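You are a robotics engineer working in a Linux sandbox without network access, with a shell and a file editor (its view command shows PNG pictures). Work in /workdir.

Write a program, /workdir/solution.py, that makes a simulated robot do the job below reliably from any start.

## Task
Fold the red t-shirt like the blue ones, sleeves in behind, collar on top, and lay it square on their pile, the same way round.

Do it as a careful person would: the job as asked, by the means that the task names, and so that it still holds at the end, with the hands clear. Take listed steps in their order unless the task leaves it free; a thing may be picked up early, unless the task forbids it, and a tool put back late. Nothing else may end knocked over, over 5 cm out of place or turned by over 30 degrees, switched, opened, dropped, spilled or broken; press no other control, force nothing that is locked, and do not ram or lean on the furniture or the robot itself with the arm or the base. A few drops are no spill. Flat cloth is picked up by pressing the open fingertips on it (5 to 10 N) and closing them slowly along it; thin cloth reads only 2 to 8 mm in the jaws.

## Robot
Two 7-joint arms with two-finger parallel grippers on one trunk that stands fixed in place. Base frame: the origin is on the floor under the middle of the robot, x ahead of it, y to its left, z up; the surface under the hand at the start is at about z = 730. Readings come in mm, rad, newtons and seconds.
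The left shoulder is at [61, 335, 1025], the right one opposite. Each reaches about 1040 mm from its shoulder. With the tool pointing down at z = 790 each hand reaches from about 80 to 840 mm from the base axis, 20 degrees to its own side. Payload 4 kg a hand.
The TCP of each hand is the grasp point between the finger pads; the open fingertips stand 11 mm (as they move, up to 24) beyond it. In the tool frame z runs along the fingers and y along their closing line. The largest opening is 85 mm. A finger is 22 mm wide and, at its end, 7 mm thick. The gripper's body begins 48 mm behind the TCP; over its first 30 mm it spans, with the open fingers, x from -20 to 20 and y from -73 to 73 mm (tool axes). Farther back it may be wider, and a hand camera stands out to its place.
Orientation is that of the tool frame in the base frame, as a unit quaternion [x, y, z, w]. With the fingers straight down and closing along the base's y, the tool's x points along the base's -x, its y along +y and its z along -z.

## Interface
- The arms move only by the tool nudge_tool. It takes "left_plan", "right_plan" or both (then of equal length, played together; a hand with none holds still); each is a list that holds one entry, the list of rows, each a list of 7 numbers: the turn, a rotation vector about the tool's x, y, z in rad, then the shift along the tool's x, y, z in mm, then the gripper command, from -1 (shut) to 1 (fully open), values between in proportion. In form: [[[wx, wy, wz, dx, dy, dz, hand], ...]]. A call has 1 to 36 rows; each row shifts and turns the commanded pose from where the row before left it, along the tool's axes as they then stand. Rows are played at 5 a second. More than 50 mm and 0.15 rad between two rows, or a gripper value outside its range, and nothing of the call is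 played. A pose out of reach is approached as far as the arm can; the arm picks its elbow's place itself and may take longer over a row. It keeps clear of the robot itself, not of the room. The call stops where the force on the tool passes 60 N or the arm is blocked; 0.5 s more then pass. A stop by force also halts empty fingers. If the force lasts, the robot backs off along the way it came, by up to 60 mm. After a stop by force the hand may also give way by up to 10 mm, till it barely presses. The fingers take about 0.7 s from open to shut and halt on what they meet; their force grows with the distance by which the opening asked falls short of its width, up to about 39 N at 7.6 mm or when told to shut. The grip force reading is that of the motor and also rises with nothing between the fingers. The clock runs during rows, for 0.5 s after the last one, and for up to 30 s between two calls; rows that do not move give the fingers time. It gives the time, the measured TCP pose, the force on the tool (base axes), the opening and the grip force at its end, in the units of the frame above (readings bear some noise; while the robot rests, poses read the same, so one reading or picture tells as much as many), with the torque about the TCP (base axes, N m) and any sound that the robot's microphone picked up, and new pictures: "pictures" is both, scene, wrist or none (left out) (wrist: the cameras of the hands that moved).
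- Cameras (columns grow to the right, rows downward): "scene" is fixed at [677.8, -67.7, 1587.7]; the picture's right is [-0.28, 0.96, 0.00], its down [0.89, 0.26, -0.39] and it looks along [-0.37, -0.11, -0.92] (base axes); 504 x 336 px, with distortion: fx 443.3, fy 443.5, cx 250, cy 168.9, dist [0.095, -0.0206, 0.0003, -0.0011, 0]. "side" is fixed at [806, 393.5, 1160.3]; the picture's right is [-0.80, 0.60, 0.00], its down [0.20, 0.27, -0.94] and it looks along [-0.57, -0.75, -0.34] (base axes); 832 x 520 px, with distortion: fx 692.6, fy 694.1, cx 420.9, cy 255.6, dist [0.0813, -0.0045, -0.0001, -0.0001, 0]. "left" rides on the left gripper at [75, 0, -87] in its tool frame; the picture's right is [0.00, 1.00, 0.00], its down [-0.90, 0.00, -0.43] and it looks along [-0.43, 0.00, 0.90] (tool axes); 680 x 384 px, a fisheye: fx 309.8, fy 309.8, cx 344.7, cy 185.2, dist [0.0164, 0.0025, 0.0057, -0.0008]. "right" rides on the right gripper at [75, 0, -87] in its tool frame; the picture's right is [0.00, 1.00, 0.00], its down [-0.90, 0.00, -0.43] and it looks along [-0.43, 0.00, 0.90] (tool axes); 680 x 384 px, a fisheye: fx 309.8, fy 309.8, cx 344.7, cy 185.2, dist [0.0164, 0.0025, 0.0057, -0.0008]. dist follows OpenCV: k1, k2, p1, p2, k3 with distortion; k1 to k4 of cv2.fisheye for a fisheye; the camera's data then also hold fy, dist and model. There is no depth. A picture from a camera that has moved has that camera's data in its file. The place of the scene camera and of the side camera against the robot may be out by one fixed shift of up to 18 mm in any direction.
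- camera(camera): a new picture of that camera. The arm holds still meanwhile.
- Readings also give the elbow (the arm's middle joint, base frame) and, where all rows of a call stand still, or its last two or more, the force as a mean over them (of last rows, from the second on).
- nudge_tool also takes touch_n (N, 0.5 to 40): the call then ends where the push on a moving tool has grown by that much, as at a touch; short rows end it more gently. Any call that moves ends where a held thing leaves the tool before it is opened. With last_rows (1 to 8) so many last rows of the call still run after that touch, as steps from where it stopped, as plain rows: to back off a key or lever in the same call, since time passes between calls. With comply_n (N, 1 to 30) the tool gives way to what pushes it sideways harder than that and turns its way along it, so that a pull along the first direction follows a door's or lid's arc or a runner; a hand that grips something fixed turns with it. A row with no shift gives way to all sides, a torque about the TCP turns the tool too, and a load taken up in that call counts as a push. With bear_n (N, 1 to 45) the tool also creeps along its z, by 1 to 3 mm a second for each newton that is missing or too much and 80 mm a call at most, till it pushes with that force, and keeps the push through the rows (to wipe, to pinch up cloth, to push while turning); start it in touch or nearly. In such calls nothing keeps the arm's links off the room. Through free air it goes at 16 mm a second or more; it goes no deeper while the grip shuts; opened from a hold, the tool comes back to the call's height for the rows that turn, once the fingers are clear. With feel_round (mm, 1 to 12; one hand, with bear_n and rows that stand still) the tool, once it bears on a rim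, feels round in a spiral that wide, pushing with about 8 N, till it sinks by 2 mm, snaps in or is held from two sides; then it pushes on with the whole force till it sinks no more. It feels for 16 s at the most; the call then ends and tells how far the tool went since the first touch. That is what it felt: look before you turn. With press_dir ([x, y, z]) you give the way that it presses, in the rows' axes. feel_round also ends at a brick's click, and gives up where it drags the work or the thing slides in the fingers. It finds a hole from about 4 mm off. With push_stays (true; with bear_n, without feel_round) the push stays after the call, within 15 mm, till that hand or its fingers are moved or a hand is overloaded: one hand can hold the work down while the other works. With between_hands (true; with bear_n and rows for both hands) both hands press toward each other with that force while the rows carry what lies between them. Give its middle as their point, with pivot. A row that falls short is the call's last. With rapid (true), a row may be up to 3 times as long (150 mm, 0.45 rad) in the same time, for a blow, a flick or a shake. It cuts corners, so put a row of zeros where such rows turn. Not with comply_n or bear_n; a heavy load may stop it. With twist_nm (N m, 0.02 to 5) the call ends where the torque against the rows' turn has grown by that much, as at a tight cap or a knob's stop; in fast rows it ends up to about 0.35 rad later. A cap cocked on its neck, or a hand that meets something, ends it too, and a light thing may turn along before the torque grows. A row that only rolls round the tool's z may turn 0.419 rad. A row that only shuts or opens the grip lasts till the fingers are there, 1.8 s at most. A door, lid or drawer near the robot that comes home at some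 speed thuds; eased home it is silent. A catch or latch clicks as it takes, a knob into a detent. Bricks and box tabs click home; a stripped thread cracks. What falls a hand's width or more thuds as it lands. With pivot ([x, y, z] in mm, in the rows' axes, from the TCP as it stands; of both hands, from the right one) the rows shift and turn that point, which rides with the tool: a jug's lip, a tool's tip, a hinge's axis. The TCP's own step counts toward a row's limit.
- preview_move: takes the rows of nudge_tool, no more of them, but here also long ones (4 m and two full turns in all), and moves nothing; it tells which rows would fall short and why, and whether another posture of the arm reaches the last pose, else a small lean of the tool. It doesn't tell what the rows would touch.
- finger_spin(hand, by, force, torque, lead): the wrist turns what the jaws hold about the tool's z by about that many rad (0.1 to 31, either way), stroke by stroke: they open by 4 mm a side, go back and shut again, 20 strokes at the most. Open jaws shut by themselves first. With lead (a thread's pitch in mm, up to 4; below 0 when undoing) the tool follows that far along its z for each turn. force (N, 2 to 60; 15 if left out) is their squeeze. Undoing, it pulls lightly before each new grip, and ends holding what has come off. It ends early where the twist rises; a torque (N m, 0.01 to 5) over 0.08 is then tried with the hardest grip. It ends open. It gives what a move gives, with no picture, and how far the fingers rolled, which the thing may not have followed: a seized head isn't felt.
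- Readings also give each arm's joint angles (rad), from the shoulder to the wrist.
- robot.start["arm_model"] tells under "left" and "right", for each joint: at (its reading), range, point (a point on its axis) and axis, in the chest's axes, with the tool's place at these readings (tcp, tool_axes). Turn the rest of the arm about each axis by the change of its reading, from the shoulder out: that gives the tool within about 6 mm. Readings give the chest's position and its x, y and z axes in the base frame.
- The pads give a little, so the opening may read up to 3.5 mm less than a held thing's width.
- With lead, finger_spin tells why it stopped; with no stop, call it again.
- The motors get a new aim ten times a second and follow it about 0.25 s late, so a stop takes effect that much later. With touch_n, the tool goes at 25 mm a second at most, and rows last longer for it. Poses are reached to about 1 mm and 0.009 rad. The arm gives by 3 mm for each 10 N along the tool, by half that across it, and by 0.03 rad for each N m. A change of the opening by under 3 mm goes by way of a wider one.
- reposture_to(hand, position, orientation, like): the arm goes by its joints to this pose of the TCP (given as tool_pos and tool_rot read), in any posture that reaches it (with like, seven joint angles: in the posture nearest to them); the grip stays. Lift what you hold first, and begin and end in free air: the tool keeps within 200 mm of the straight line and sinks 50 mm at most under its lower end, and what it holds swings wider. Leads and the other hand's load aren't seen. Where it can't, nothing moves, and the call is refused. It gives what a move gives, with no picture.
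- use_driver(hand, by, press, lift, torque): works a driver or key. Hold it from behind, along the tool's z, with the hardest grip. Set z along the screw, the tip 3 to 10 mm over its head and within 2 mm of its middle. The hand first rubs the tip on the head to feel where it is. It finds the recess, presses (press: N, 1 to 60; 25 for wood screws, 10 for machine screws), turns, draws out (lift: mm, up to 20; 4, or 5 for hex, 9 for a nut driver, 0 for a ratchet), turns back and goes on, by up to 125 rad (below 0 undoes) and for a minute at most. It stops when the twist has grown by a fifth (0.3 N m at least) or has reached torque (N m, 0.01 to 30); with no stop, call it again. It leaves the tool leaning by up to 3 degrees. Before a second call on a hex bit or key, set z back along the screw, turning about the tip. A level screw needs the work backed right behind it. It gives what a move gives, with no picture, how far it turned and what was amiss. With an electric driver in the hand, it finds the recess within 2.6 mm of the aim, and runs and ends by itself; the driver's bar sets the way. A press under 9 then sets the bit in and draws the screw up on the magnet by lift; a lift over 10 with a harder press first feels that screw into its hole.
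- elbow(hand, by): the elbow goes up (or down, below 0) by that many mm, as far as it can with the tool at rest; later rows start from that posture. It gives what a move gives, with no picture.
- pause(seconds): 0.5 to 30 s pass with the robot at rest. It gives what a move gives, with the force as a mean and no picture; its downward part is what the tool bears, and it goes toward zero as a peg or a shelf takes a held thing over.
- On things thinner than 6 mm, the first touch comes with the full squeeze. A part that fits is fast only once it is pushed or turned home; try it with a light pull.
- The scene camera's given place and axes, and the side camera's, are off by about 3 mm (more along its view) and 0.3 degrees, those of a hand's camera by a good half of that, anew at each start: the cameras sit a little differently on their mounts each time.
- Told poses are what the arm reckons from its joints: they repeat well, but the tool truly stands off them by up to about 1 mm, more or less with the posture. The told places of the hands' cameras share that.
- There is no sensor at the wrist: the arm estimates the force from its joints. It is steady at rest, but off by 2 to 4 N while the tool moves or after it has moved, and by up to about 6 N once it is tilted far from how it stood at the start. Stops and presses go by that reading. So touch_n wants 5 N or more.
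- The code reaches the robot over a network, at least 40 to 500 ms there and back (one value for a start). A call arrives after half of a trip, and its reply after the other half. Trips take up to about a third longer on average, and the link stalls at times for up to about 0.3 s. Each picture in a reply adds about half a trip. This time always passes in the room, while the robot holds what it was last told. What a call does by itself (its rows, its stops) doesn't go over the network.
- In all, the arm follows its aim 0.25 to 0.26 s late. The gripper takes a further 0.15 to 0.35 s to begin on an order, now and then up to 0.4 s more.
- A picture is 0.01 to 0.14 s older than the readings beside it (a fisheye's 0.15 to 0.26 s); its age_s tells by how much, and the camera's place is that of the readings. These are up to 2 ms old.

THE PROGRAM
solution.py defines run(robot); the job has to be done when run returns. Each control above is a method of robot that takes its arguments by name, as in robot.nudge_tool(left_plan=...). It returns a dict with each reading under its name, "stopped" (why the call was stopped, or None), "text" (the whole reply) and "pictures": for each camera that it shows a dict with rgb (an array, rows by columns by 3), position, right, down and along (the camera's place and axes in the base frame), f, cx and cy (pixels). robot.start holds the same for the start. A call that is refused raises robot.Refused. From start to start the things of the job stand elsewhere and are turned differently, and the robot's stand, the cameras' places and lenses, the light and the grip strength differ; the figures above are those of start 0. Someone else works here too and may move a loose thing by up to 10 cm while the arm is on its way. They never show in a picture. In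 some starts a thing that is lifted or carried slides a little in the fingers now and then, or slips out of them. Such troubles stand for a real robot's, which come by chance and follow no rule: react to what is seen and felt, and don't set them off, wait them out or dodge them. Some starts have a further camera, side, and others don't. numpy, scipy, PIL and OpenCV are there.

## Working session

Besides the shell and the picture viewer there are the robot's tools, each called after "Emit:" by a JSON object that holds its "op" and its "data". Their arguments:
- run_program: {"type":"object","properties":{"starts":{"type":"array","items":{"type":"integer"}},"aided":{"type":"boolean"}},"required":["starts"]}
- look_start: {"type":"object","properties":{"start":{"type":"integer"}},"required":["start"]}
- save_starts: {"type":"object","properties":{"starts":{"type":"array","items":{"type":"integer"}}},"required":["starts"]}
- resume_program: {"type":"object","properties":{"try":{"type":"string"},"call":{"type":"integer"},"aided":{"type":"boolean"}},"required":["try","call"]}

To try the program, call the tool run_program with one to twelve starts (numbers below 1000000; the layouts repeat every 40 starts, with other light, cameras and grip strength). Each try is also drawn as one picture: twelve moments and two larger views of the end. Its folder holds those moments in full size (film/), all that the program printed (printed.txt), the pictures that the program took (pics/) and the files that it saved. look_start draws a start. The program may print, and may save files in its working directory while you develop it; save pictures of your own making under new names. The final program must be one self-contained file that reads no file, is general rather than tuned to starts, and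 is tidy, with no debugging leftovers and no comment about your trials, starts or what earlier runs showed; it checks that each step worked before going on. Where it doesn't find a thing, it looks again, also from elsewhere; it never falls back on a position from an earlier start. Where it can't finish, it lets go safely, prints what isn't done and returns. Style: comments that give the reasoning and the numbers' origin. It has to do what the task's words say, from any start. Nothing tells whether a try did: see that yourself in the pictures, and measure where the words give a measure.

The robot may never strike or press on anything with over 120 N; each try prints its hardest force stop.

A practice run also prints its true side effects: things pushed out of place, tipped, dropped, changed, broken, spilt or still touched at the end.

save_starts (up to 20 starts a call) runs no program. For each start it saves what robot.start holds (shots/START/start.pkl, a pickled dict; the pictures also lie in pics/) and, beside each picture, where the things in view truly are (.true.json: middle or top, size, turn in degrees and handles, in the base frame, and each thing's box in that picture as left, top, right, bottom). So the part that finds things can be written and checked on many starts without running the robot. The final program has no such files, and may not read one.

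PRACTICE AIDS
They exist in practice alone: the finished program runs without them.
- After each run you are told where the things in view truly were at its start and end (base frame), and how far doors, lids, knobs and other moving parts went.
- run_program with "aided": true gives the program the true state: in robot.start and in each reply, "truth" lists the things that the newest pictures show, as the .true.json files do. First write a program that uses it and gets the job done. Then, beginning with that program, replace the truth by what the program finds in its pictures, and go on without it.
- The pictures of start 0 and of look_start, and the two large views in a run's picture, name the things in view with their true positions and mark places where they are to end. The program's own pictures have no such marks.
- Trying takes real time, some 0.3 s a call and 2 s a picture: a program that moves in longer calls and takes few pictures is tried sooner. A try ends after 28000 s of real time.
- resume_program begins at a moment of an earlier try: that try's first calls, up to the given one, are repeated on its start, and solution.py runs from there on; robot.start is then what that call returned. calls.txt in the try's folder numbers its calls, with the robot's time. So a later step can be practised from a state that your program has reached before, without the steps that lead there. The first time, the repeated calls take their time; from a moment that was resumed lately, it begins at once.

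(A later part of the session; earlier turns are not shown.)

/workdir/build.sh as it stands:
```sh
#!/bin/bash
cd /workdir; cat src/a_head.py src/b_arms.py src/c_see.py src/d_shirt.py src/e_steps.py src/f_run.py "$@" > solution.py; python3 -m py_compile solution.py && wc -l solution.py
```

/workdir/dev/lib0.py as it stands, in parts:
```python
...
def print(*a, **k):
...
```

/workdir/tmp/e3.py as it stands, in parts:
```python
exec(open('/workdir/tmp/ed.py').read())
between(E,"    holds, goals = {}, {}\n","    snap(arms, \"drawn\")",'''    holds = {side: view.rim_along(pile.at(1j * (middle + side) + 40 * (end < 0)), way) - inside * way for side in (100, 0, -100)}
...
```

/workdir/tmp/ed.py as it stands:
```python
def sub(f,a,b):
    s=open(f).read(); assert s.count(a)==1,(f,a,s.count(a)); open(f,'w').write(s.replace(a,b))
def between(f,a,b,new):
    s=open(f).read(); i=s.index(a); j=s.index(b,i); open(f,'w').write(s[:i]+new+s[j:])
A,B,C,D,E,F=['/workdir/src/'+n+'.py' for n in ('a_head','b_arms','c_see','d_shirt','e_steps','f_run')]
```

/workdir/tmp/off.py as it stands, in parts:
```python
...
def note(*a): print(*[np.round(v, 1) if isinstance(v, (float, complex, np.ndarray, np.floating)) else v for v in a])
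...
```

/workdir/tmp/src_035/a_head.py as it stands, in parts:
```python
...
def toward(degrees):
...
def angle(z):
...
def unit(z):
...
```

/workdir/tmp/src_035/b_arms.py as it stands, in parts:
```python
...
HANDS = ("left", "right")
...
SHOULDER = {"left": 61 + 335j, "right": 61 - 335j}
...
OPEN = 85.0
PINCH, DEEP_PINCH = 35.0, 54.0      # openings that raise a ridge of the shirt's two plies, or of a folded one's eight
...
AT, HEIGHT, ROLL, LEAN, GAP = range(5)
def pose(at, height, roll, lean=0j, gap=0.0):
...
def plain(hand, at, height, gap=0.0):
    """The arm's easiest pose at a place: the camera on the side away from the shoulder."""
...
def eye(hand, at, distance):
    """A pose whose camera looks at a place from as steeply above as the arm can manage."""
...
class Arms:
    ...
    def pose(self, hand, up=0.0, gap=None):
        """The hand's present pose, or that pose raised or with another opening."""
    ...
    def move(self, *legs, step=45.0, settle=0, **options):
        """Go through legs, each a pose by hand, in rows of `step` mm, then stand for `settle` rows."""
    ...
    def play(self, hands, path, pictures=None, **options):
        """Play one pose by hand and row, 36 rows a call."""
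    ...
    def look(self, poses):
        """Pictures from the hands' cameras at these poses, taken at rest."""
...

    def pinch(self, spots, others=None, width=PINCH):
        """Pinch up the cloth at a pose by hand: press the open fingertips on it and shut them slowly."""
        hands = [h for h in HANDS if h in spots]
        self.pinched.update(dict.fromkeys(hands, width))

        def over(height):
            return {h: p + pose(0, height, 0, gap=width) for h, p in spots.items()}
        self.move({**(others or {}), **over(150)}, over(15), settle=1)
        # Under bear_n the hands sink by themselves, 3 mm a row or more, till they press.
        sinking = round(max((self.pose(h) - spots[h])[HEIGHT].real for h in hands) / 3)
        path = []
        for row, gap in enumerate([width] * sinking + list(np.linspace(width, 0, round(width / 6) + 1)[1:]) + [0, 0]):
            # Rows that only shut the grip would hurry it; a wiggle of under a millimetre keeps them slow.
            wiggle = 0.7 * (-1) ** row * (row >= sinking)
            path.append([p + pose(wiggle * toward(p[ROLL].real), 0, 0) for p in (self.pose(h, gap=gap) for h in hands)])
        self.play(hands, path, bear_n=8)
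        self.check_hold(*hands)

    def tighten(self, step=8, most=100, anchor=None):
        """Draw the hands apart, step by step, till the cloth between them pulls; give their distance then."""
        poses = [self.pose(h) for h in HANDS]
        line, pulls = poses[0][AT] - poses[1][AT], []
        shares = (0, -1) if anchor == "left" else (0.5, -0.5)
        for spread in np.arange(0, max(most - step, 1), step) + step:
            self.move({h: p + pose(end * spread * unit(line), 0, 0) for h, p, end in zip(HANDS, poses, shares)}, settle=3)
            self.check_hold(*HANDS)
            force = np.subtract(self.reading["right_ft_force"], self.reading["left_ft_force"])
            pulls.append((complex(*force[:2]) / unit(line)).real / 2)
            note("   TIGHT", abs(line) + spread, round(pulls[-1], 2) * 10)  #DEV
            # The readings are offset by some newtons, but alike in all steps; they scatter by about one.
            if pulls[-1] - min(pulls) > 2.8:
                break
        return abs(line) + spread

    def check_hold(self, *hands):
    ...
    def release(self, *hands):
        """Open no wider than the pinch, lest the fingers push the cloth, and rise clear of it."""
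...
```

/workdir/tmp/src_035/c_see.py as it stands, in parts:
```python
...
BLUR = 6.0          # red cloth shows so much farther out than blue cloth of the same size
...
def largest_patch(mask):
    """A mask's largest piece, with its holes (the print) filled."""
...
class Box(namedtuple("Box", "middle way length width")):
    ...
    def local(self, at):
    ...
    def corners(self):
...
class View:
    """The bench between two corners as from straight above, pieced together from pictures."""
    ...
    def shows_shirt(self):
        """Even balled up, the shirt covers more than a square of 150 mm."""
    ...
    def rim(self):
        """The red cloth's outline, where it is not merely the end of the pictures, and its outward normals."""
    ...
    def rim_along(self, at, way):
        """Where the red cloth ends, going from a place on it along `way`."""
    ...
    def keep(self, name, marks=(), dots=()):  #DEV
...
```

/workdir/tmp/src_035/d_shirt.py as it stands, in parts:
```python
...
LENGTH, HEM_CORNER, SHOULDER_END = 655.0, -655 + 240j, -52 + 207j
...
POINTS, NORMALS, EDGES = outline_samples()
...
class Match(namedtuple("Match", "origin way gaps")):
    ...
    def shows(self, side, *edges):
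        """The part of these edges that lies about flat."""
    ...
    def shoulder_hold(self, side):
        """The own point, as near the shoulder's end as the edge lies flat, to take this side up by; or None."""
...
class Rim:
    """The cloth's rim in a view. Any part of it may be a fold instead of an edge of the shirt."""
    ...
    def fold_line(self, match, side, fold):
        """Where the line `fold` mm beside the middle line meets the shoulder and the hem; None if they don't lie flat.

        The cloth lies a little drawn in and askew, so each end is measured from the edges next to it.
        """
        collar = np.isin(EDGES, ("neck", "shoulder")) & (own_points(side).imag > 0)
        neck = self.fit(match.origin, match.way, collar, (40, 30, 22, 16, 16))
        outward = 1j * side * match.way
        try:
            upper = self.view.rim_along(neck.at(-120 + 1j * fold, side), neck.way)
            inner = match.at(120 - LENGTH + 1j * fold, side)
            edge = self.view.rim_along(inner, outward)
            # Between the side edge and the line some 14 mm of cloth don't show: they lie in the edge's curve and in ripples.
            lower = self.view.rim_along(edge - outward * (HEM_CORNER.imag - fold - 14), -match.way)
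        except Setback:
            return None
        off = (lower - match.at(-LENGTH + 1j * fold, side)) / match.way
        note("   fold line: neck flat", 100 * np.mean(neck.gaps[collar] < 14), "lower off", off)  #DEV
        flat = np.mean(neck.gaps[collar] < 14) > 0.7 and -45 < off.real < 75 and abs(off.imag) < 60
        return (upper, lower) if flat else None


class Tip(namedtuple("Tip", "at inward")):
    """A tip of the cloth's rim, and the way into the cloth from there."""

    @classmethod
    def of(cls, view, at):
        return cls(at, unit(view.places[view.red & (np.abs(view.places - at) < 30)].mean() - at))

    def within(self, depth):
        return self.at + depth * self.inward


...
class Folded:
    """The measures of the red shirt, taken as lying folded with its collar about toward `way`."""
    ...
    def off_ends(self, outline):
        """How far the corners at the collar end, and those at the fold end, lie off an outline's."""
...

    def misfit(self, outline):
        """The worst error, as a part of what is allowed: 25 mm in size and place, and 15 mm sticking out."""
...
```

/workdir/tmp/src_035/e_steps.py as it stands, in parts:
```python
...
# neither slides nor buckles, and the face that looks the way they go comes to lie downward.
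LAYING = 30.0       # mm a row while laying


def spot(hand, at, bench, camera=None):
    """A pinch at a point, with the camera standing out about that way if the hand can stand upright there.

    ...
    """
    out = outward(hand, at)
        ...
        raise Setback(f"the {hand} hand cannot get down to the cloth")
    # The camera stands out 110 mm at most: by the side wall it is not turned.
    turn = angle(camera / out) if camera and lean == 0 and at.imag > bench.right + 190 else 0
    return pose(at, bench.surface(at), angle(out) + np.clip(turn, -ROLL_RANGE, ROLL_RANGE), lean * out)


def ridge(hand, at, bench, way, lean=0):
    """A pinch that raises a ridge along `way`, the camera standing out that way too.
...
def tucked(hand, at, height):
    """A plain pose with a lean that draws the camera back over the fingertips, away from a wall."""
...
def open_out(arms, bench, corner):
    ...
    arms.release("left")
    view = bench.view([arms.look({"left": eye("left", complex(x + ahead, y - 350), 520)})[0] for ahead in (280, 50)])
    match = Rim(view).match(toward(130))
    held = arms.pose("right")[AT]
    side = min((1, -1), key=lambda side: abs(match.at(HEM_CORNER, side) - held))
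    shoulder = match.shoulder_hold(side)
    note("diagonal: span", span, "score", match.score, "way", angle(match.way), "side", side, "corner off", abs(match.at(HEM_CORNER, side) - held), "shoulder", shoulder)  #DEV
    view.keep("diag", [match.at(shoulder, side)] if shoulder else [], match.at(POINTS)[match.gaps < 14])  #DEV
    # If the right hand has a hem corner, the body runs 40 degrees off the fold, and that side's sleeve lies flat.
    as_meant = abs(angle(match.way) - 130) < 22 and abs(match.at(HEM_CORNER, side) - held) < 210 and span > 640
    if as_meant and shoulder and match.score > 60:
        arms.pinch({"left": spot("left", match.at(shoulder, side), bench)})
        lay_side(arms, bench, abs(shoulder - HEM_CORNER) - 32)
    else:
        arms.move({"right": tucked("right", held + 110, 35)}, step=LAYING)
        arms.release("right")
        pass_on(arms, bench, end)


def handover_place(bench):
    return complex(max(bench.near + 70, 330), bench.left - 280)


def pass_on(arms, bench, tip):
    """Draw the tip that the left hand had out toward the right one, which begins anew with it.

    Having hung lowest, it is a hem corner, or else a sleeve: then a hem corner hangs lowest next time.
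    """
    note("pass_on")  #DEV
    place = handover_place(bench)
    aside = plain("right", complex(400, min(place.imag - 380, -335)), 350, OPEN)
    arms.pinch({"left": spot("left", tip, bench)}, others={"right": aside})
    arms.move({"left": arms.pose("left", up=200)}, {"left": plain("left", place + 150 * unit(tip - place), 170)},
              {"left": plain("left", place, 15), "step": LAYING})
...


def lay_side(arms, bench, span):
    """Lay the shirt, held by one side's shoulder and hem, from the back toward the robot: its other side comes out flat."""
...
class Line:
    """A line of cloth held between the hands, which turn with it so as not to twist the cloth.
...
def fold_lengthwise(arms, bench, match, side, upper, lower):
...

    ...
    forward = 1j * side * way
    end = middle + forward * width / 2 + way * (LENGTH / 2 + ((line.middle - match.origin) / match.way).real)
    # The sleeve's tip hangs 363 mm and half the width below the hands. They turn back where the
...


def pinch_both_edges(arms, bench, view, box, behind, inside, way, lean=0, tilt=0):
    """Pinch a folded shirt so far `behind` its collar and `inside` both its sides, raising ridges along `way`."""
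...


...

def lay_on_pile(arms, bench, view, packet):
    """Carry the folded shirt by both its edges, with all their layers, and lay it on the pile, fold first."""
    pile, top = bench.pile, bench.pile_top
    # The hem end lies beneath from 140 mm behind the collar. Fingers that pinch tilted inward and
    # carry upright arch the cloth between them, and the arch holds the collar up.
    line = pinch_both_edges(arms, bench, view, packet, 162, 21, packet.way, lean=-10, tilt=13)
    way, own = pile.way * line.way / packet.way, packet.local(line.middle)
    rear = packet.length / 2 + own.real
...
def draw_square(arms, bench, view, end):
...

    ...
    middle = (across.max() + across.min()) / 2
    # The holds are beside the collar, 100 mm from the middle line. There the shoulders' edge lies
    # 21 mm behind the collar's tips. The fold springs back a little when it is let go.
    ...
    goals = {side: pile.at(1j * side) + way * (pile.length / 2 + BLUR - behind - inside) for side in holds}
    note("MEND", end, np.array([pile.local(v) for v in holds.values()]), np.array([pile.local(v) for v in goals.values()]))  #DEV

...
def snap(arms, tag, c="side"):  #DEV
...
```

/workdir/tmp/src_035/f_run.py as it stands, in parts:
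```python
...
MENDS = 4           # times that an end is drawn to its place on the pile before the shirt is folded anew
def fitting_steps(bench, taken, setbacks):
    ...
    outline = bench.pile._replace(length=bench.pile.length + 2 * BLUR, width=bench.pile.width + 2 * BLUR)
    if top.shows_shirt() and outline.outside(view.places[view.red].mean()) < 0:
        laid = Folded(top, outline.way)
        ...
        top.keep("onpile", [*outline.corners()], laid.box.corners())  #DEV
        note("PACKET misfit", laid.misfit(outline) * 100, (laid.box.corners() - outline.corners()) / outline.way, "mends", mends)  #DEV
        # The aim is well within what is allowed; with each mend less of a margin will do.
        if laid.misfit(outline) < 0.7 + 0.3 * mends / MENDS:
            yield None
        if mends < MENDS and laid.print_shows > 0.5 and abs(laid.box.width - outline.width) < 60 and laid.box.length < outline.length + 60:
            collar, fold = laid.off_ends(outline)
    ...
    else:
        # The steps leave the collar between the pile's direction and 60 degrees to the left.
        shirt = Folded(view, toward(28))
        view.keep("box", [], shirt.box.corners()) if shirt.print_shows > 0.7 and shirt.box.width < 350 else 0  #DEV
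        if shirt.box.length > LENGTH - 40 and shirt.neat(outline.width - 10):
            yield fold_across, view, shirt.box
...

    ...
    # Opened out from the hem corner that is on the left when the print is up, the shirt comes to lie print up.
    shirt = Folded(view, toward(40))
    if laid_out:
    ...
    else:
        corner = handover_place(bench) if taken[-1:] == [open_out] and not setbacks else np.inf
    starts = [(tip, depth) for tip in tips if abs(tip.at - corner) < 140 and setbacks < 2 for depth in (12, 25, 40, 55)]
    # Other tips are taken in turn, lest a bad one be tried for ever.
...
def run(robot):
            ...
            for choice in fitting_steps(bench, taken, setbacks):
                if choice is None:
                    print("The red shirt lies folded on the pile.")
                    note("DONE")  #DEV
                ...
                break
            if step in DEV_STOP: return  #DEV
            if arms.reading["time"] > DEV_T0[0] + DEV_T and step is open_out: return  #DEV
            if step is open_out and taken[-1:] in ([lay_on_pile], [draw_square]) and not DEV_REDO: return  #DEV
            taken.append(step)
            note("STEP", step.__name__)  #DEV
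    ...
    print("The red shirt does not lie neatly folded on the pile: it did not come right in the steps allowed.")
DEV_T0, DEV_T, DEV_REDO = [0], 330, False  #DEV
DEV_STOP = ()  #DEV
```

View /workdir/tmp/a.png

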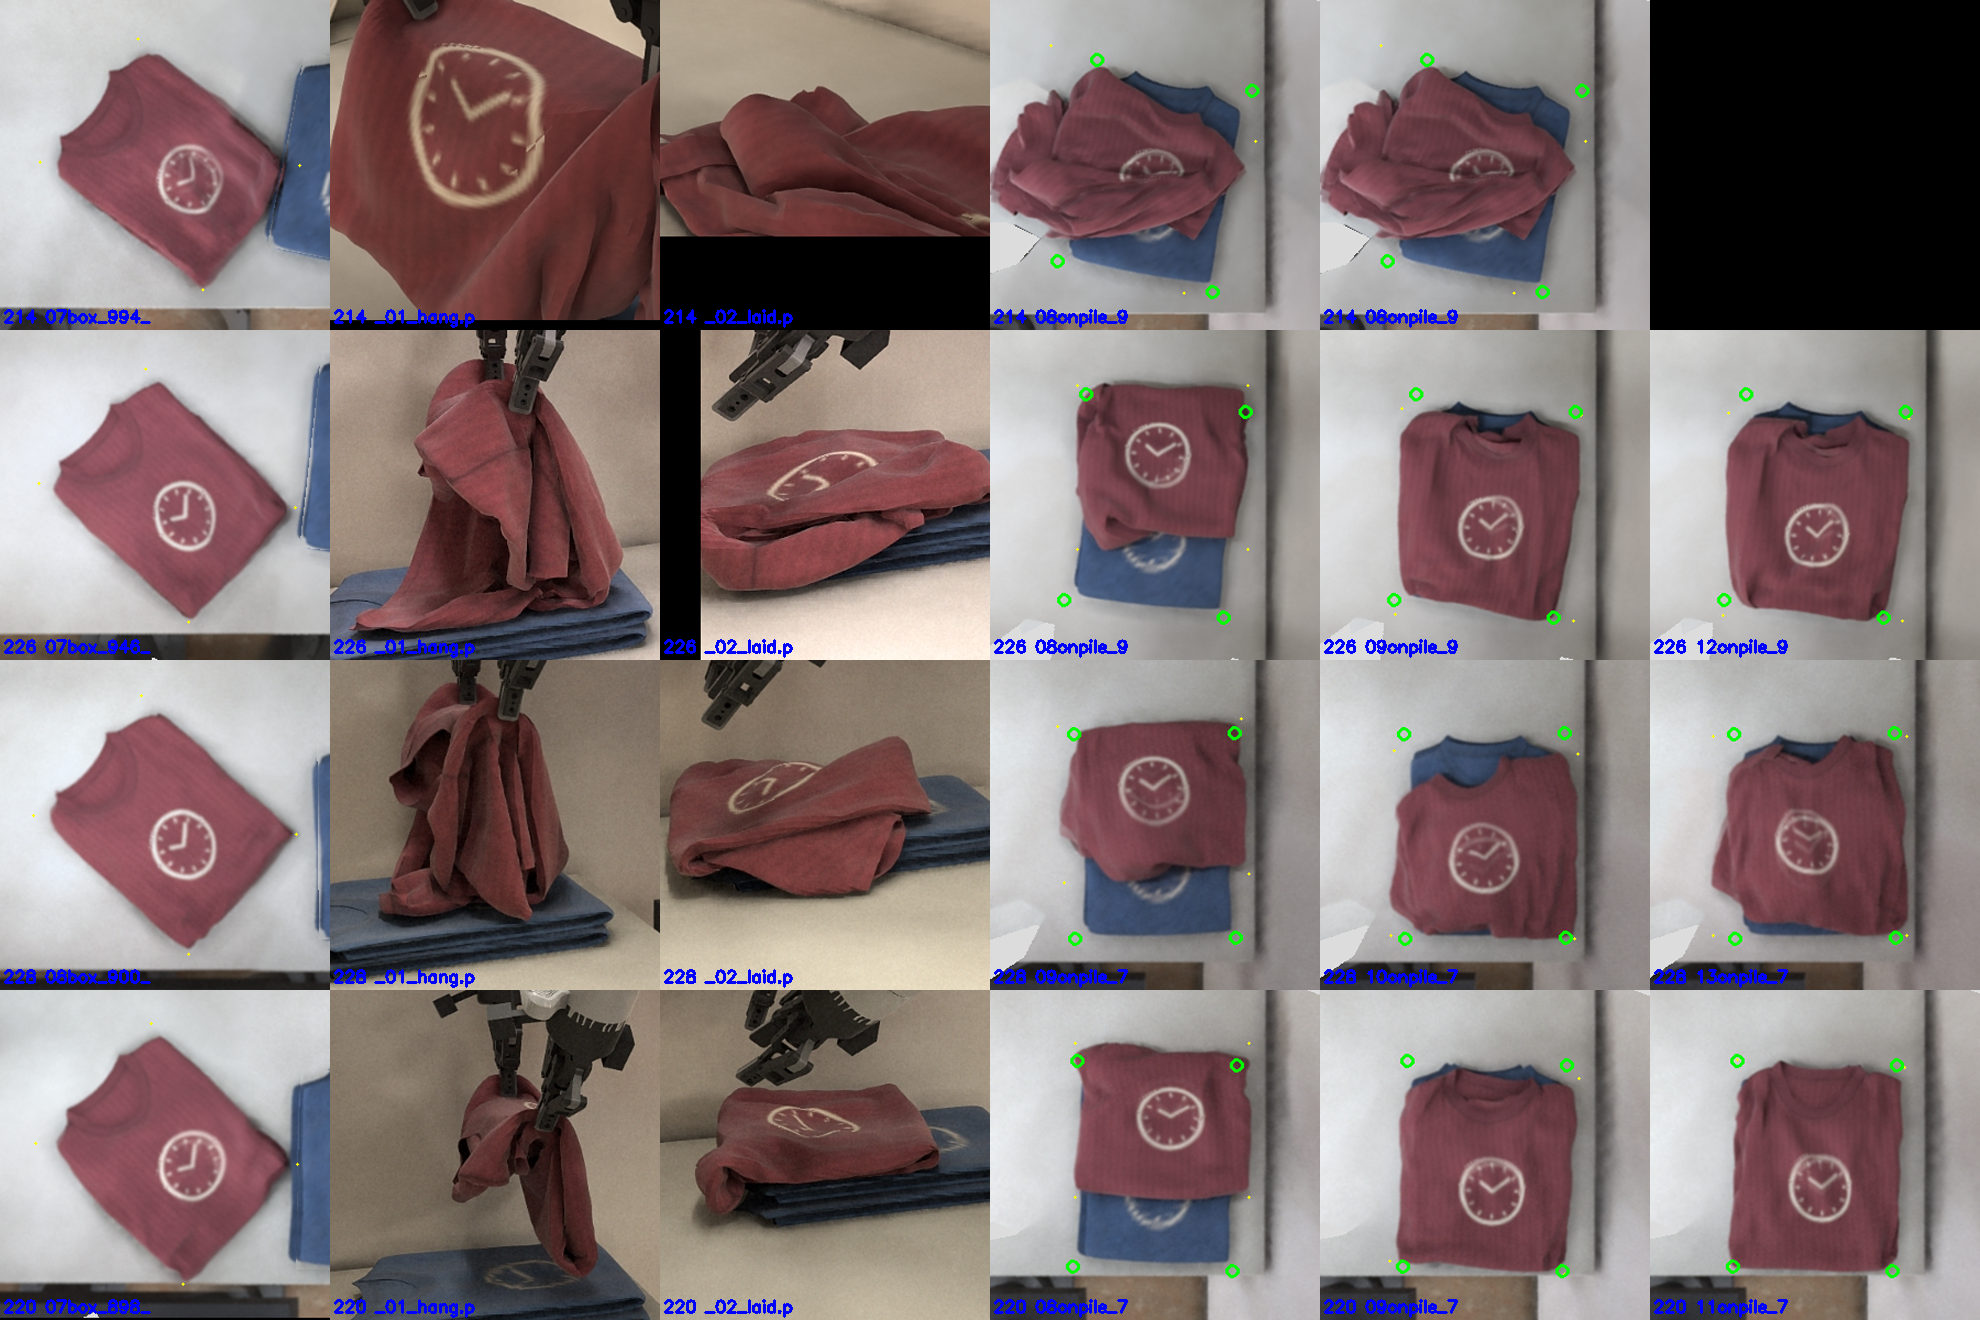

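```bash
cd /workdir; cat > tmp/e36.py <<'E'
exec(open('/workdir/tmp/ed.py').read())
# --- pinch with a slide
between(B,'    def pinch(self','    def tighten','''    def pinch(self, spots, others=None, width=PINCH, slides=None):
        """Pinch up the cloth at a pose by hand: press the open fingertips on it and shut them slowly.

        With `slides`, a shift by hand, the fingertips first slide that far along what they press on.
        """
        hands = [h for h in HANDS if h in spots]
        self.pinched.update(dict.fromkeys(hands, width))

        def over(height):
            return {h: p + pose(0, height, 0, gap=width) for h, p in spots.items()}
        self.move({**(others or {}), **over(150)}, over(15), settle=1)
        # Under bear_n the hands sink by themselves, 3 mm a row or more, till they press.
        sinking = round(max((self.pose(h) - spots[h])[HEIGHT].real for h in hands) / 3)
        start = np.array([self.pose(h) for h in hands])
        path = [start] * sinking
        if slides:
            path += list(np.linspace(start, start + [pose(slides[h], 0, 0) for h in hands], 6)[1:])
        start = path[-1]
        for row, gap in enumerate([*np.linspace(width, 0, round(width / 6) + 1)[1:], 0, 0]):
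            # Rows that only shut the grip would hurry it; a wiggle of under a millimetre keeps them slow.
            path.append([p + pose(0.7 * (-1) ** row * toward(p[ROLL].real), 0, 0, gap=gap - width) for p in start])
        self.play(hands, path, bear_n=8)
        self.check_hold(*hands)

''')
between(E,'def pinch_both_edges','def lay_on_pile','''def edges_at(view, box, behind):
    """The points of a folded shirt's left and right edges so far behind its collar."""
    own, along = box.local(view.places[view.red]), box.length / 2 - behind
    across = own.imag[np.abs(own.real - along) < 15]
    return box.at(along + 1j * np.array([across.max(), across.min()]))


def pinch_both_edges(arms, bench, edges, inside, way, lean=0, tilt=0, slide=0):
    """Pinch a folded shirt so far `inside` both its edges, raising ridges along `way`; tilts and slides go inward."""
    inward = dict(zip(HANDS, unit(edges.mean() - edges)))
    arms.pinch({hand: ridge(hand, edge + inside * inward[hand], bench, way, lean) + pose(0, 0, 0, tilt * inward[hand])
                for hand, edge in zip(HANDS, edges)},
               width=DEEP_PINCH, slides={hand: slide * inward[hand] for hand in HANDS} if slide else None)
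    return Line(arms)


def fold_across(arms, bench, view, strip):
    """Pinch the strip up where its cross fold belongs, draw the hem end in, and roll it under."""
    # A strip is seldom quite straight. The fold is made square to the line between the middles of
    # the two parts that it brings together: where the shirt will be carried, and the hem end.
    strip = strip._replace(way=unit(edges_at(view, strip, CARRY).mean() - edges_at(view, strip, LENGTH - 60).mean()))
    note("cross way", angle(strip.way))  #DEV
    # The round fold and the laying on the pile take up about 16 mm of the length.
    line = pinch_both_edges(arms, bench, edges_at(view, strip, bench.pile.length + 16), 46, -1j * strip.way)
    # At this height 130 mm of the collar end still lie on the bench, which keeps the side folds shut.
    path = [(10, 40), (215, 250), (230, 250), (-40, 230), (-220, 35), (-235, 15)]
    arms.move(*(line.at(line.middle + strip.way * along, height) for along, height in path), step=LAYING)
    arms.check_hold(*HANDS)
    arms.release(*HANDS)


''')
sub(E,'''LAYING = 30.0       # mm a row while laying
''','''LAYING = 30.0       # mm a row while laying
CARRY = 162.0       # the folded shirt is carried so far behind its collar: the hem end lies beneath from 140 mm on
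''')
sub(E,'''    # The hem end lies beneath from 140 mm behind the collar. Fingers that pinch tilted inward and
    # carry upright arch the cloth between them, and the arch holds the collar up.
    line = pinch_both_edges(arms, bench, view, packet, 162, 21, packet.way, lean=-10, tilt=13)
''','''    # The hem end may lie 30 mm within the upper layers' edges, so the outer fingers slide in along the bench to it.
    # Fingers that pinch tilted inward and carry upright arch the cloth between them, and the arch holds the collar up.
    slide = 20
    slide = 14 if int(pile.middle.imag) % 2 else 24; note("slide", slide)  #DEV
    line = pinch_both_edges(arms, bench, edges_at(view, packet, CARRY), 21, packet.way, lean=-10, tilt=13, slide=slide)
    snap(arms, "scooped")  #DEV
''')
sub(E,'''    end = middle + forward * width / 2 + way''','''    # Let go, the fold rolls on by some 15 mm.
    end = middle + forward * (width / 2 - 15) + way''')
# --- near the shoulder the hand is not turned
sub(E,'''    # The camera stands out 110 mm at most: by the side wall it is not turned.
    turn = angle(camera / out) if camera and lean == 0 and at.imag > bench.right + 190 else 0
''','''    # The camera stands out 110 mm at most: by the side wall and by the robot's shoulder it is not turned.
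    free = lean == 0 and at.imag > bench.right + 190 and abs(at - SHOULDER[hand]) > 230
    turn = angle(camera / out) if camera and free else 0
''')
# --- open_out
between(E,'''    view = bench.view([arms.look({"left": eye("left", complex(x + ahead''','def handover_place','''    held = arms.pose("right")[AT]
    # From a hem corner to the opposite sleeve it is 790 mm; a much shorter line means other holds.
    hold = shoulder_hold(arms, bench, complex(x, y - 350), held) if span > 550 else None
    if hold:
        at, side_length = hold
        arms.pinch({"left": spot("left", at, bench)})
        lay_side(arms, bench, side_length - 32)
    else:
        arms.move({"right": tucked("right", held + 110, 35)}, step=LAYING)
        arms.release("right")
        pass_on(arms, bench, end)


def find_shoulder(arms, bench, start, held):
    """Look over the shirt laid out from `start`: the shoulder above the `held` hem corner and its distance, or None."""
    view = bench.view([arms.look({"left": eye("left", start + ahead, 520)})[0] for ahead in (280, 50)])
    match = Rim(view).match(toward(130))
    side = min((1, -1), key=lambda side: abs(match.at(HEM_CORNER, side) - held))
    shoulder = match.shoulder_hold(side)
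    note("diagonal: score", match.score, "way", angle(match.way), "side", side, "corner off", abs(match.at(HEM_CORNER, side) - held), "shoulder", shoulder)  #DEV
    view.keep("diag", [match.at(shoulder, side)] if shoulder else [], match.at(POINTS)[match.gaps < 14])  #DEV
    # If the right hand has a hem corner, the body runs 40 degrees off the fold, and that side's sleeve lies flat.
    as_meant = abs(angle(match.way) - 130) < 22 and abs(match.at(HEM_CORNER, side) - held) < 210 and match.score > 60
    return (match.at(shoulder, side), abs(shoulder - HEM_CORNER)) if as_meant and shoulder else None


''')
sub(E,'hold = shoulder_hold(arms','note("diagonal span", span)  #DEV\n    hold = find_shoulder(arms')
sub(E,'''    aside = plain("right", complex(400, min(place.imag - 380, -335)), 350, OPEN)
    arms.pinch({"left": spot("left", tip, bench)}, others={"right": aside})
''','''    arms.move({"right": plain("right", complex(400, min(place.imag - 380, -335)), 350, OPEN)})
    arms.pinch({"left": spot("left", tip, bench)})
''')
# --- mends
between(E,'''    # The holds are beside the collar, 100''','''    note("MEND"''','''    # The holds are 100 mm from the middle line: beside the collar, whose tips count as that end.
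    # The fold springs back by some 4 mm when it is let go.
    holds, goals = {}, {}
    for side in (100, 0, -100):
        holds[side] = view.rim_along(pile.at(1j * (middle + side) + 40 * (end < 0)), way) - (23 if end > 0 else 20) * way
        reach = np.max(end * own.real[np.abs(own.imag - middle - side) < (45 if end > 0 else 8)])
        goals[side] = holds[side] + way * (pile.length / 2 + BLUR + 4 * (end < 0) - reach) - 1j * pile.way * middle
''')
# --- fold line
between(D,'''            inner = match.at(120''','''class Tip''','''            edge = self.view.rim_along(match.at(120 - LENGTH), outward)
            # Between the side edge and the line some 14 mm of cloth don't show: they lie in the edge's curve and in ripples.
            lower = self.view.rim_along(edge - outward * (HEM_CORNER.imag - fold - 14), -match.way)
        except Setback:
            return None
        off = (lower - match.at(-LENGTH + 1j * fold, side)) / match.way
        note("   fold line: neck flat", 100 * np.mean(neck.gaps[collar] < 14), "lower off", off, "length", abs(upper - lower))  #DEV
        # The line is 625 mm long. Lying askew does no harm, since the shirt will hang from its ends; a pleat would.
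        flat = np.mean(neck.gaps[collar] < 14) > 0.7 and 555 < abs(upper - lower) < 675 and abs(off.imag) < 160
        return (upper, lower) if flat else None


''')
between(D,'''    def misfit(self''','''/ 0.25)''','''    def misplaced(self, outline):
        """The worst of the errors that drawing an end can mend, as a part of the 25 mm allowed in size and place."""
        errors = (self.box.corners() - outline.corners()) / outline.way
        # Half of a difference in width is left at each side, however well the shirt lies.
        sideways = np.abs(errors.imag.reshape(2, 2).mean(axis=1))
        return max(*np.abs(errors.real), *sideways, abs(self.box.length - outline.length), 0.7 * abs(self.print_off.real)) / 25

    def misfit(self, outline):
        """The worst error of all, as a part of what is allowed; the edges may stick out by 15 mm."""
        return max(self.misplaced(outline), *self.off_ends(outline) / 25, abs(self.box.width - outline.width) / 25,
                   self.sticks_out / 15, abs(self.print_off.imag) / 30, (1 - self.print_shows) ''')
sub(F,'''        if laid.misfit(outline) < 0.7 + 0.3 * mends / MENDS:
            yield None
''','''        if laid.misfit(outline) < 1 and laid.misplaced(outline) < 0.6 + 0.4 * mends / MENDS:
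            yield None
''')
sub(F,'''laid.misfit(outline) * 100,''','''laid.misfit(outline) * 100, laid.misplaced(outline) * 100,''')
sub(F,'''    else:
        # The steps leave the collar between the pile's direction and 60 degrees to the left.
        shirt = Folded(view, toward(28))
''','''    else:
''')
sub(F,'''    if top.shows_shirt() and outline''','''    # The steps leave the collar between the pile's direction and 60 degrees to the left.
    shirt = Folded(view, toward(28))
    if top.shows_shirt() and outline''')
between(F,'''    shirt = Folded(view, toward(40))''','''    else:
        corner = handover''','''    # A strip's corner lies near that one; under a packet it is hidden, but it hangs lowest from the right shoulder.
    if laid_out:
        corner = match.at(HEM_CORNER, 1 if print_up else -1)
    elif print_up and shirt.box.width < 380 and taken[-1:] != [open_out]:
        corner = shirt.box.corners()[2 if shirt.box.length > LENGTH - 80 else 1]
''')
between(F,'''            if step in DEV_STOP''','''            taken.append''','''            if arms.reading["time"] > DEV_T0[0] + DEV_T and step in DEV_STOP: return  #DEV
''')
sub(F,'''                if choice is None:
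''','''                if choice is None and DEV_REDO: note("DONE, redo"); taken += [draw_square] * 4; continue  #DEV
                if choice is None:
''')
sub(F,'''        if mends < MENDS and laid''','''        if DEV_REDO and (mends >= 2 or laid.misfit(outline) < 1 and laid.misplaced(outline) < 0.6 + 0.4 * mends / MENDS): mends = 9  #DEV
        if mends < MENDS and laid''')
sub(F,'''                if choice is None and DEV_REDO: note("DONE, redo"); taken += [draw_square] * 4; continue  #DEV
''','''                if choice is None and DEV_REDO: note("DONE, redo"); continue  #DEV
''')
between(F,'DEV_T0, DEV_T, DEV_REDO','DEV_STOP = ()','DEV_T0, DEV_T, DEV_REDO = [0], 390, True  #DEV\n')
sub(F,'DEV_STOP = ()','DEV_STOP = (open_out, fold_lengthwise, fold_across)')
E
python3 tmp/e36.py && ./build.sh && cat > tmp/t36.py <<'E'
exec(open('/workdir/tmp/off.py').read())
def from_top(f):
    x1,y1=map(int,f[:-4].split('_')[-2:]); c=(cv2.imread(f)[...,::-1]+0.5)/220
    v=View.__new__(View); v.places=(x1-2*np.arange(c.shape[0]))[:,None]+1j*(y1-2*np.arange(c.shape[1])); v.colour=c; v.seen=np.ones(c.shape[:2],bool)
    v.bright=c[...,1].astype('f4'); r,b=np.log(c[...,0]/c[...,1]),np.log(c[...,2]/c[...,1]); v.tint=np.hypot(r,b); v.red=largest_patch((r>0.27)&(b>-0.03)); return v
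ims=[]
for f in sorted(glob.glob('/workdir/runs/035_*/top_*see*.png')):
    if 'top_02' in f: continue
    v=from_top(f); rim=Rim(v); m=rim.match(1j); side=max((1,-1),key=lambda s:m.shows(s,"side","sleeve","shoulder"))
    if not(m.score>75 and 50<angle(m.way)<130): continue
    print(f.split('/')[3],f.split('/')[4][:9],round(m.score),round(angle(m.way)),end=' '); e=rim.fold_line(m,side,149); print('   ->',bool(e))
    if any(s in f for s in('208','211','234')):
        im=cv2.imread(f); hi=v.places[0,0]
        for z in e or []: cv2.circle(im,(int((hi.imag-z.imag)/2),int((hi.real-z.real)/2)),5,(0,255,0),2)
        ims.append(im[:380,:480])
while len(ims)%4: ims.append(ims[0]*0)
cv2.imwrite('/workdir/tmp/a.png',np.vstack([np.hstack(ims[i:i+4]) for i in range(0,len(ims),4)]))
E
python3 tmp/t36.py
```

```text
1298 solution.py
035_start200 top_05see 106 94    fold line: neck flat 100.0 lower off (31.4+54.9j) length 598.2
   -> True
035_start204 top_05see 92 83    fold line: neck flat 100.0 lower off (22.1-15.2j) length 585.8
   -> True
035_start206 top_05see 124 87    fold line: neck flat 100.0 lower off (10.5-9.7j) length 615.4
   -> True
035_start208 top_05see 78 107    fold line: neck flat 100.0 lower off (75.9+150.6j) length 579.7
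   -> True
035_start208 top_08see 96 98    fold line: neck flat 100.0 lower off (47.6+86.1j) length 585.9
   -> True
035_start208 top_11see 96 84    fold line: neck flat 100.0 lower off (28.7-14.6j) length 586.9
   -> True
035_start211 top_05see 101 100    fold line: neck flat 100.0 lower off (71.5+92.6j) length 560.6
   -> True
035_start211 top_08see 92 91    fold line: neck flat 100.0 lower off (73.1+208.7j) length 592.7
   -> False
035_start214 top_05see 123 88    fold line: neck flat 100.0 lower off (2.5-8.9j) length 621.5
   -> True
035_start218 top_05see 106 95    fold line: neck flat 100.0 lower off (26.1+60j) length 598.5
   -> True
035_start220 top_05see 111 92    fold line: neck flat 100.0 lower off (11.5+33.5j) length 613.0
   -> True
035_start226 top_05see 107 87    fold line: neck flat 100.0 lower off (12.4-10.7j) length 607.1
   -> True
035_start226 top_13see 77 119    -> False
035_start228 top_05see 99 93    fold line: neck flat 100.0 lower off (35.8+38.9j) length 589.9
   -> True
035_start228 top_06see 91 91    fold line: neck flat 100.0 lower off (17.6+17.7j) length 588.2
   -> True
035_start234 top_05see 100 96    fold line: neck flat 100.0 lower off (45.4+76.3j) length 587.4
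   -> True
035_start234 top_08see 91 83    fold line: neck flat 100.0 lower off (37.1-9.5j) length 579.9
   -> True
035_start239 top_05see 100 85    fold line: neck flat 100.0 lower off (27.8-7.9j) length 588.1
   -> True
Traceback (most recent call last):
  File "/workdir/tmp/t36.py", line 17, in <module>
    cv2.imwrite('/workdir/tmp/a.png',np.vstack([np.hstack(ims[i:i+4]) for i in range(0,len(ims),4)]))
                                                ~~~~~~~~~^^^^^^^^^^^^
    return _nx.concatenate(arrs, 1, dtype=dtype, casting=casting)
           ~~~~~~~~~~~~~~~^^^^^^^^^^^^^^^^^^^^^^^^^^^^^^^^^^^^^^^
ValueError: all the input array dimensions except for the concatenation axis must match exactly, but along dimension 0, the array at index 0 has size 380 and the array at index 1 has size 379
```

View /workdir/tmp/a.png

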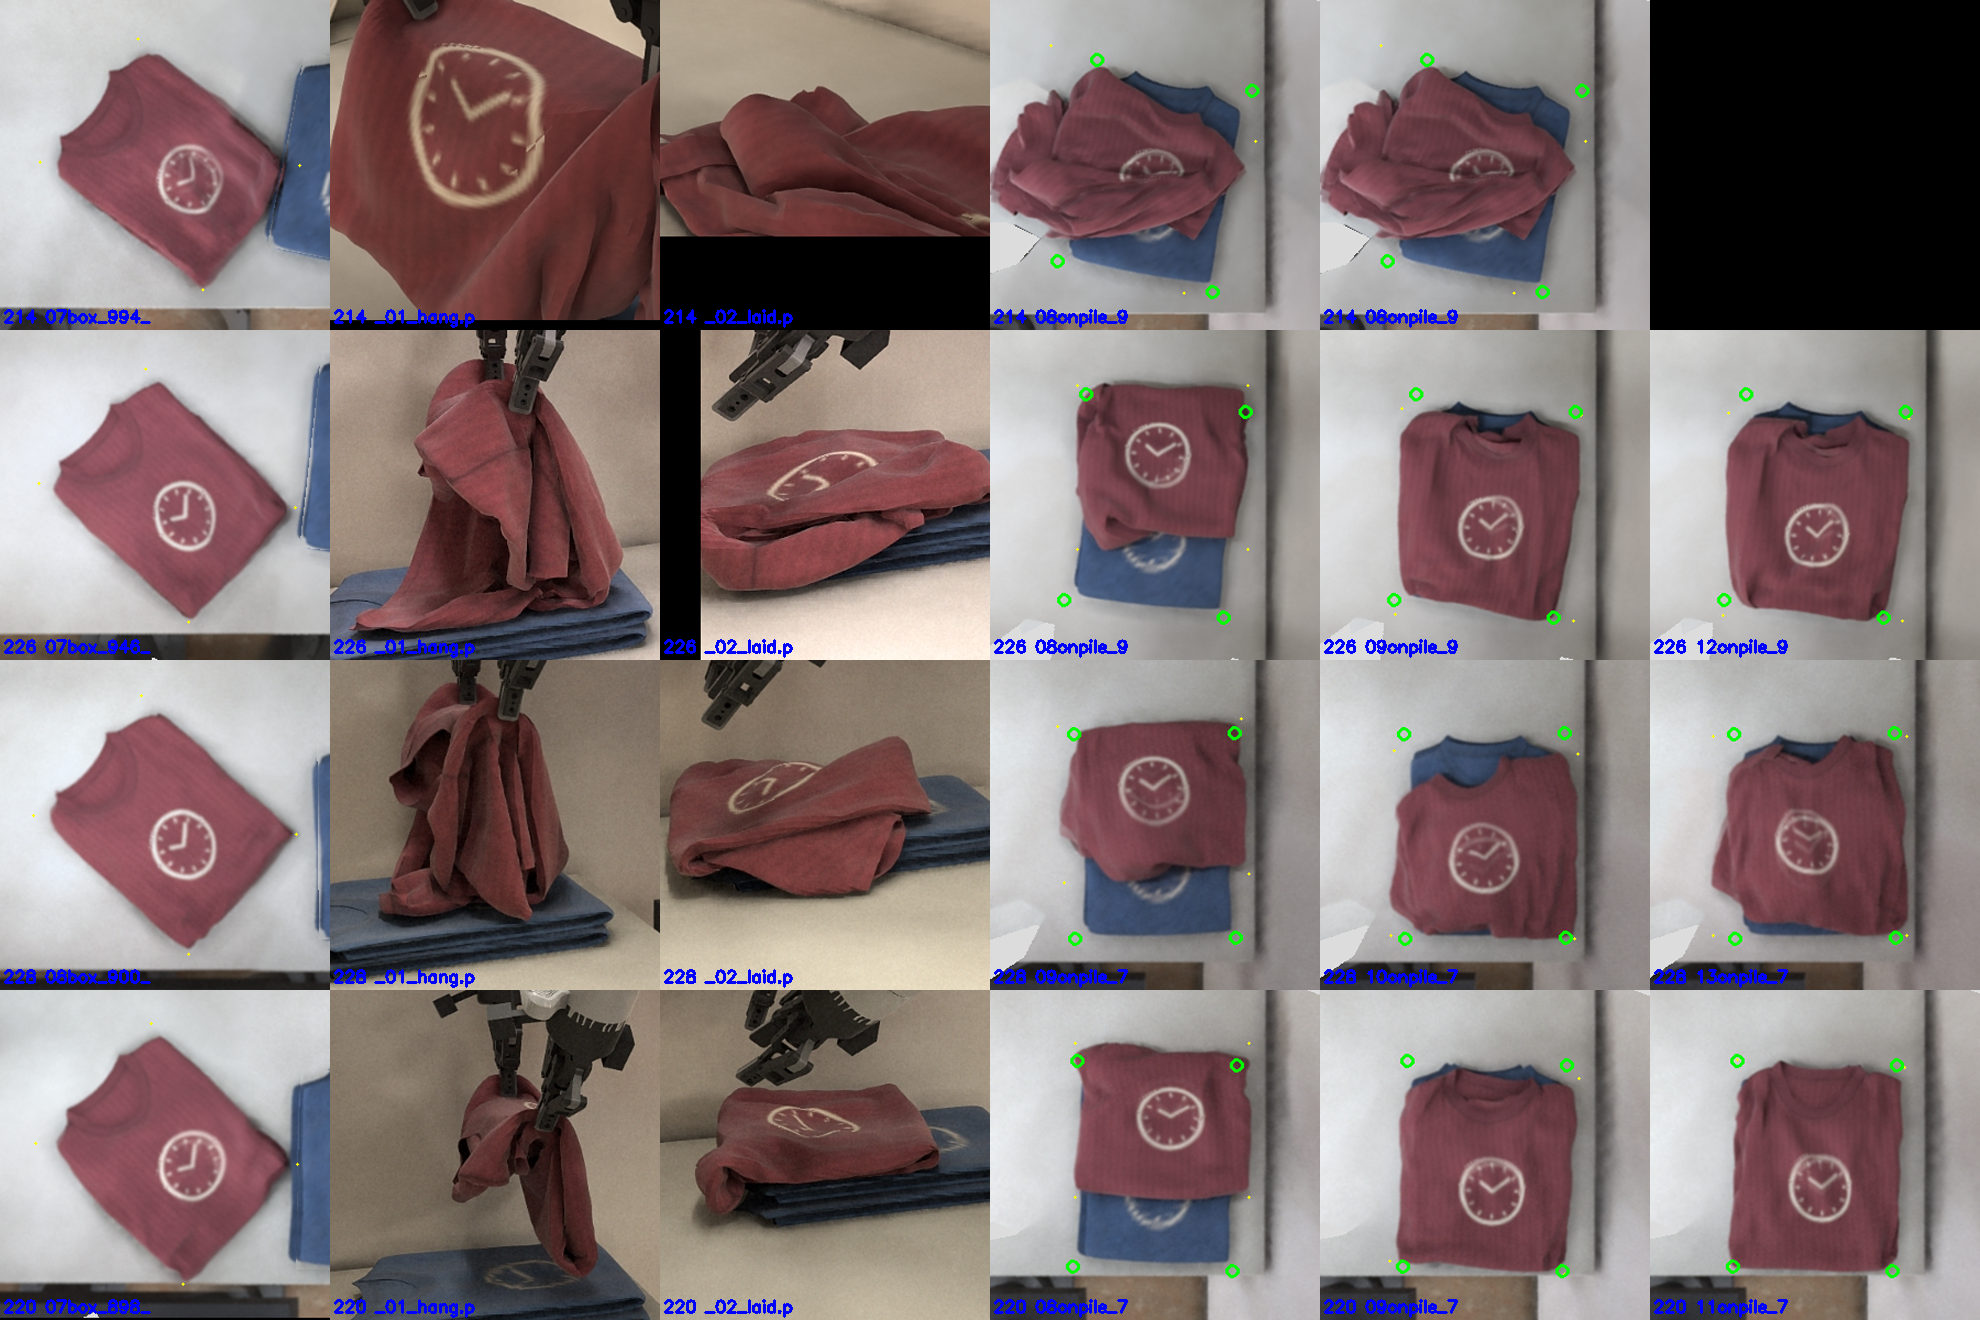

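```bash
cd /workdir; sed -i 's/im\[:380,:480\]/im[:375,:480]/' tmp/t36.py; python3 tmp/t36.py >/dev/null; cat tmp/dry.py | head -70
```

```text
import os,sys,pickle,numpy as np,cv2
os.chdir('/workdir/tmp')
exec(open('/workdir/dev/known.py').read())
exec(open('/workdir/solution.py').read())
note=lambda *a:0
Arms.info=lambda s,t:0
View.keep=lambda *a,**k:0
DEV_SNAP=False
def seg(a,b,n=7): return a+(b-a)*np.linspace(0,1,n)[:,None]
class Mock:
    class Refused(Exception): pass
    def __init__(s,i,B):
        s.start=pickle.load(open(f'/workdir/shots/{i}/start.pkl','rb')); s.r=dict(s.start); s.B=B; s.reset()
    def reset(s): s.m=dict(arm=999,wall=999,key=999,table=999,far=0,near=999,t=0,roll=0,lean=0,front=999)
    def body(s,h,p,R):
        tip=p+22*R[:,2]; sh=np.append(xy(SHOULDER[h]),1025)
        lean=np.degrees(np.arccos(np.clip(-R[2,2],-1,1)))*unit(complex(*R[:2,2]))
        e,w,f=arm_shape(h,complex(*tip[:2]),tip[2]-730,np.asarray(lean))
        s.m['far']=max(s.m['far'],np.linalg.norm(w)); s.m['front']=min(s.m['front'],(complex(*w[:2])/outward(h,complex(*tip[:2]))).real); s.m['lean']=max(s.m['lean'],abs(lean))
        pts=np.vstack([seg(sh,sh+e),seg(sh+e,sh+w),seg(sh+w,p-100*R[:,2]),[p+R@[75,0,-87],p+R@[0,55,-65],p+R@[0,-55,-65],tip]])
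        rad=np.r_[[60]*7,[50]*7,[45]*7,25,20,20,5]
        return pts,rad,sh+e
    def check(s,P):
        b={h:s.body(h,*P[h]) for h in HANDS}
        d=np.linalg.norm(b['left'][0][:,None]-b['right'][0],axis=-1)-b['left'][1][:,None]-b['right'][1]
        s.m['arm']=min(s.m['arm'],d.min())
        for pts,rad,_ in b.values():
            s.m['wall']=min(s.m['wall'],(pts[:,1]-rad-s.B.right).min(),(s.B.back-pts[:,0]-rad).min())
            s.m['table']=min(s.m['table'],(pts[:-1,2]-rad[:-1]-730-s.B.surface(pts[:-1,0]+1j*pts[:-1,1])).min())
            k=np.array([s.B.near+135,s.B.left+8,790]); s.m['key']=min(s.m['key'],(np.linalg.norm(pts-k,axis=1)-rad-30).min())
        return b
    def reposture_to(s,hand,position,orientation,like):
        s.r=dict(s.r); s.r[hand+'_tool_pos']=position; s.r[hand+'_tool_rot']=orientation; return s.r
    def elbow(s,**k): return s.r
    def nudge_tool(s,**k):
        r=dict(s.r); P={h:(np.array(r[h+'_tool_pos']),Rotation.from_quat(r[h+'_tool_rot']).as_matrix()) for h in HANDS}
        hs=[h for h in HANDS if h+'_plan' in k]; n=len(k[hs[0]+'_plan'][0]); assert 1<=n<=36
        for i in range(n):
            for h in hs:
                w=k[h+'_plan'][0][i]; p,R=P[h]
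                assert np.linalg.norm(w[:3])<=.15 and np.linalg.norm(w[3:6])<=50 and abs(w[6])<=1,w
                if np.linalg.norm(w[:3])>0.1489: s.m['roll']+=1
                P[h]=(p+R@w[3:6],R@Rotation.from_rotvec(w[:3]).as_matrix()); r[h+'_opening']=max(4,(w[6]+1)*42.5)
            b=s.check(P)
        for h in HANDS:
            r[h+'_tool_pos']=(P[h][0]-[0,0,12*('bear_n' in k and h in hs)]).tolist(); r[h+'_tool_rot']=Rotation.from_matrix(P[h][1]).as_quat().tolist(); r[h+'_elbow']=b[h][2].tolist()
        if n==4: r['right_ft_force']=[r['right_ft_force'][0]+1.5,r['right_ft_force'][1]+2,0]
        s.m['t']+=n*.2+.6+2*('bear_n' in k); r['pictures']={h:None for h in HANDS}; s.r=r; return r
def fake(B,poly):
    v=View.__new__(View); lo,hi=complex(B.near-60,B.right),complex(B.back,B.left+160)
    v.places=np.arange(hi.real,lo.real,-CELL)[:,None]+1j*np.arange(hi.imag,lo.imag,-CELL)
    m=np.zeros(v.places.shape,'u1'); cv2.fillPoly(m,[np.int32([[(hi.imag-z.imag)/2,(hi.real-z.real)/2] for z in poly])],1); v.red=m>0; v.seen=np.ones_like(v.red); v.print_on=lambda *a,**k:(0j,0)
    return v
SH=np.array([p for _,p in OUTLINE]); SH=np.r_[SH,SH.conj()[::-1]]
def layout(i):
    K=KNOWN[i]; B=Bench.__new__(Bench); B.near=K[1][0]-135.; B.back=B.near+700; B.left=K[1][1]-8.; B.right=K[1][1]-1005.
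    B.pile=Box(complex(*K[2][:2]),toward(K[2][2]),360.,277.); B.pile_top=31.
    k=complex(*K[1]); B.things=np.array([k-8j,k-65+35j,k+150+35j,k+200+50j,k+350+70j,k+450+70j])
    B.follow_pile=lambda *a:0; B.pile_view=lambda *a:0; B.find_things=lambda *a:0
    return B
def go(i):
    B=layout(i); R=Mock(i,B); A=Arms(R); B.arms=A; A.cleared=B.cleared; out=[]
    for h in HANDS: A.stand_upright(h,eye(h,740+1j*SHOULDER[h].imag,590))
    def stage(name,f):
        R.reset()
        try: f(); e=''
        except Setback as w:
            e=str(w); let_go(A,B)
        m=R.m; bad=e or m['arm']<25 or m['wall']<0 or m['key']<40 or m['table']<15 or m['far']>722 or m['front']<40 or m['roll']
        out.append(m['t'])
```

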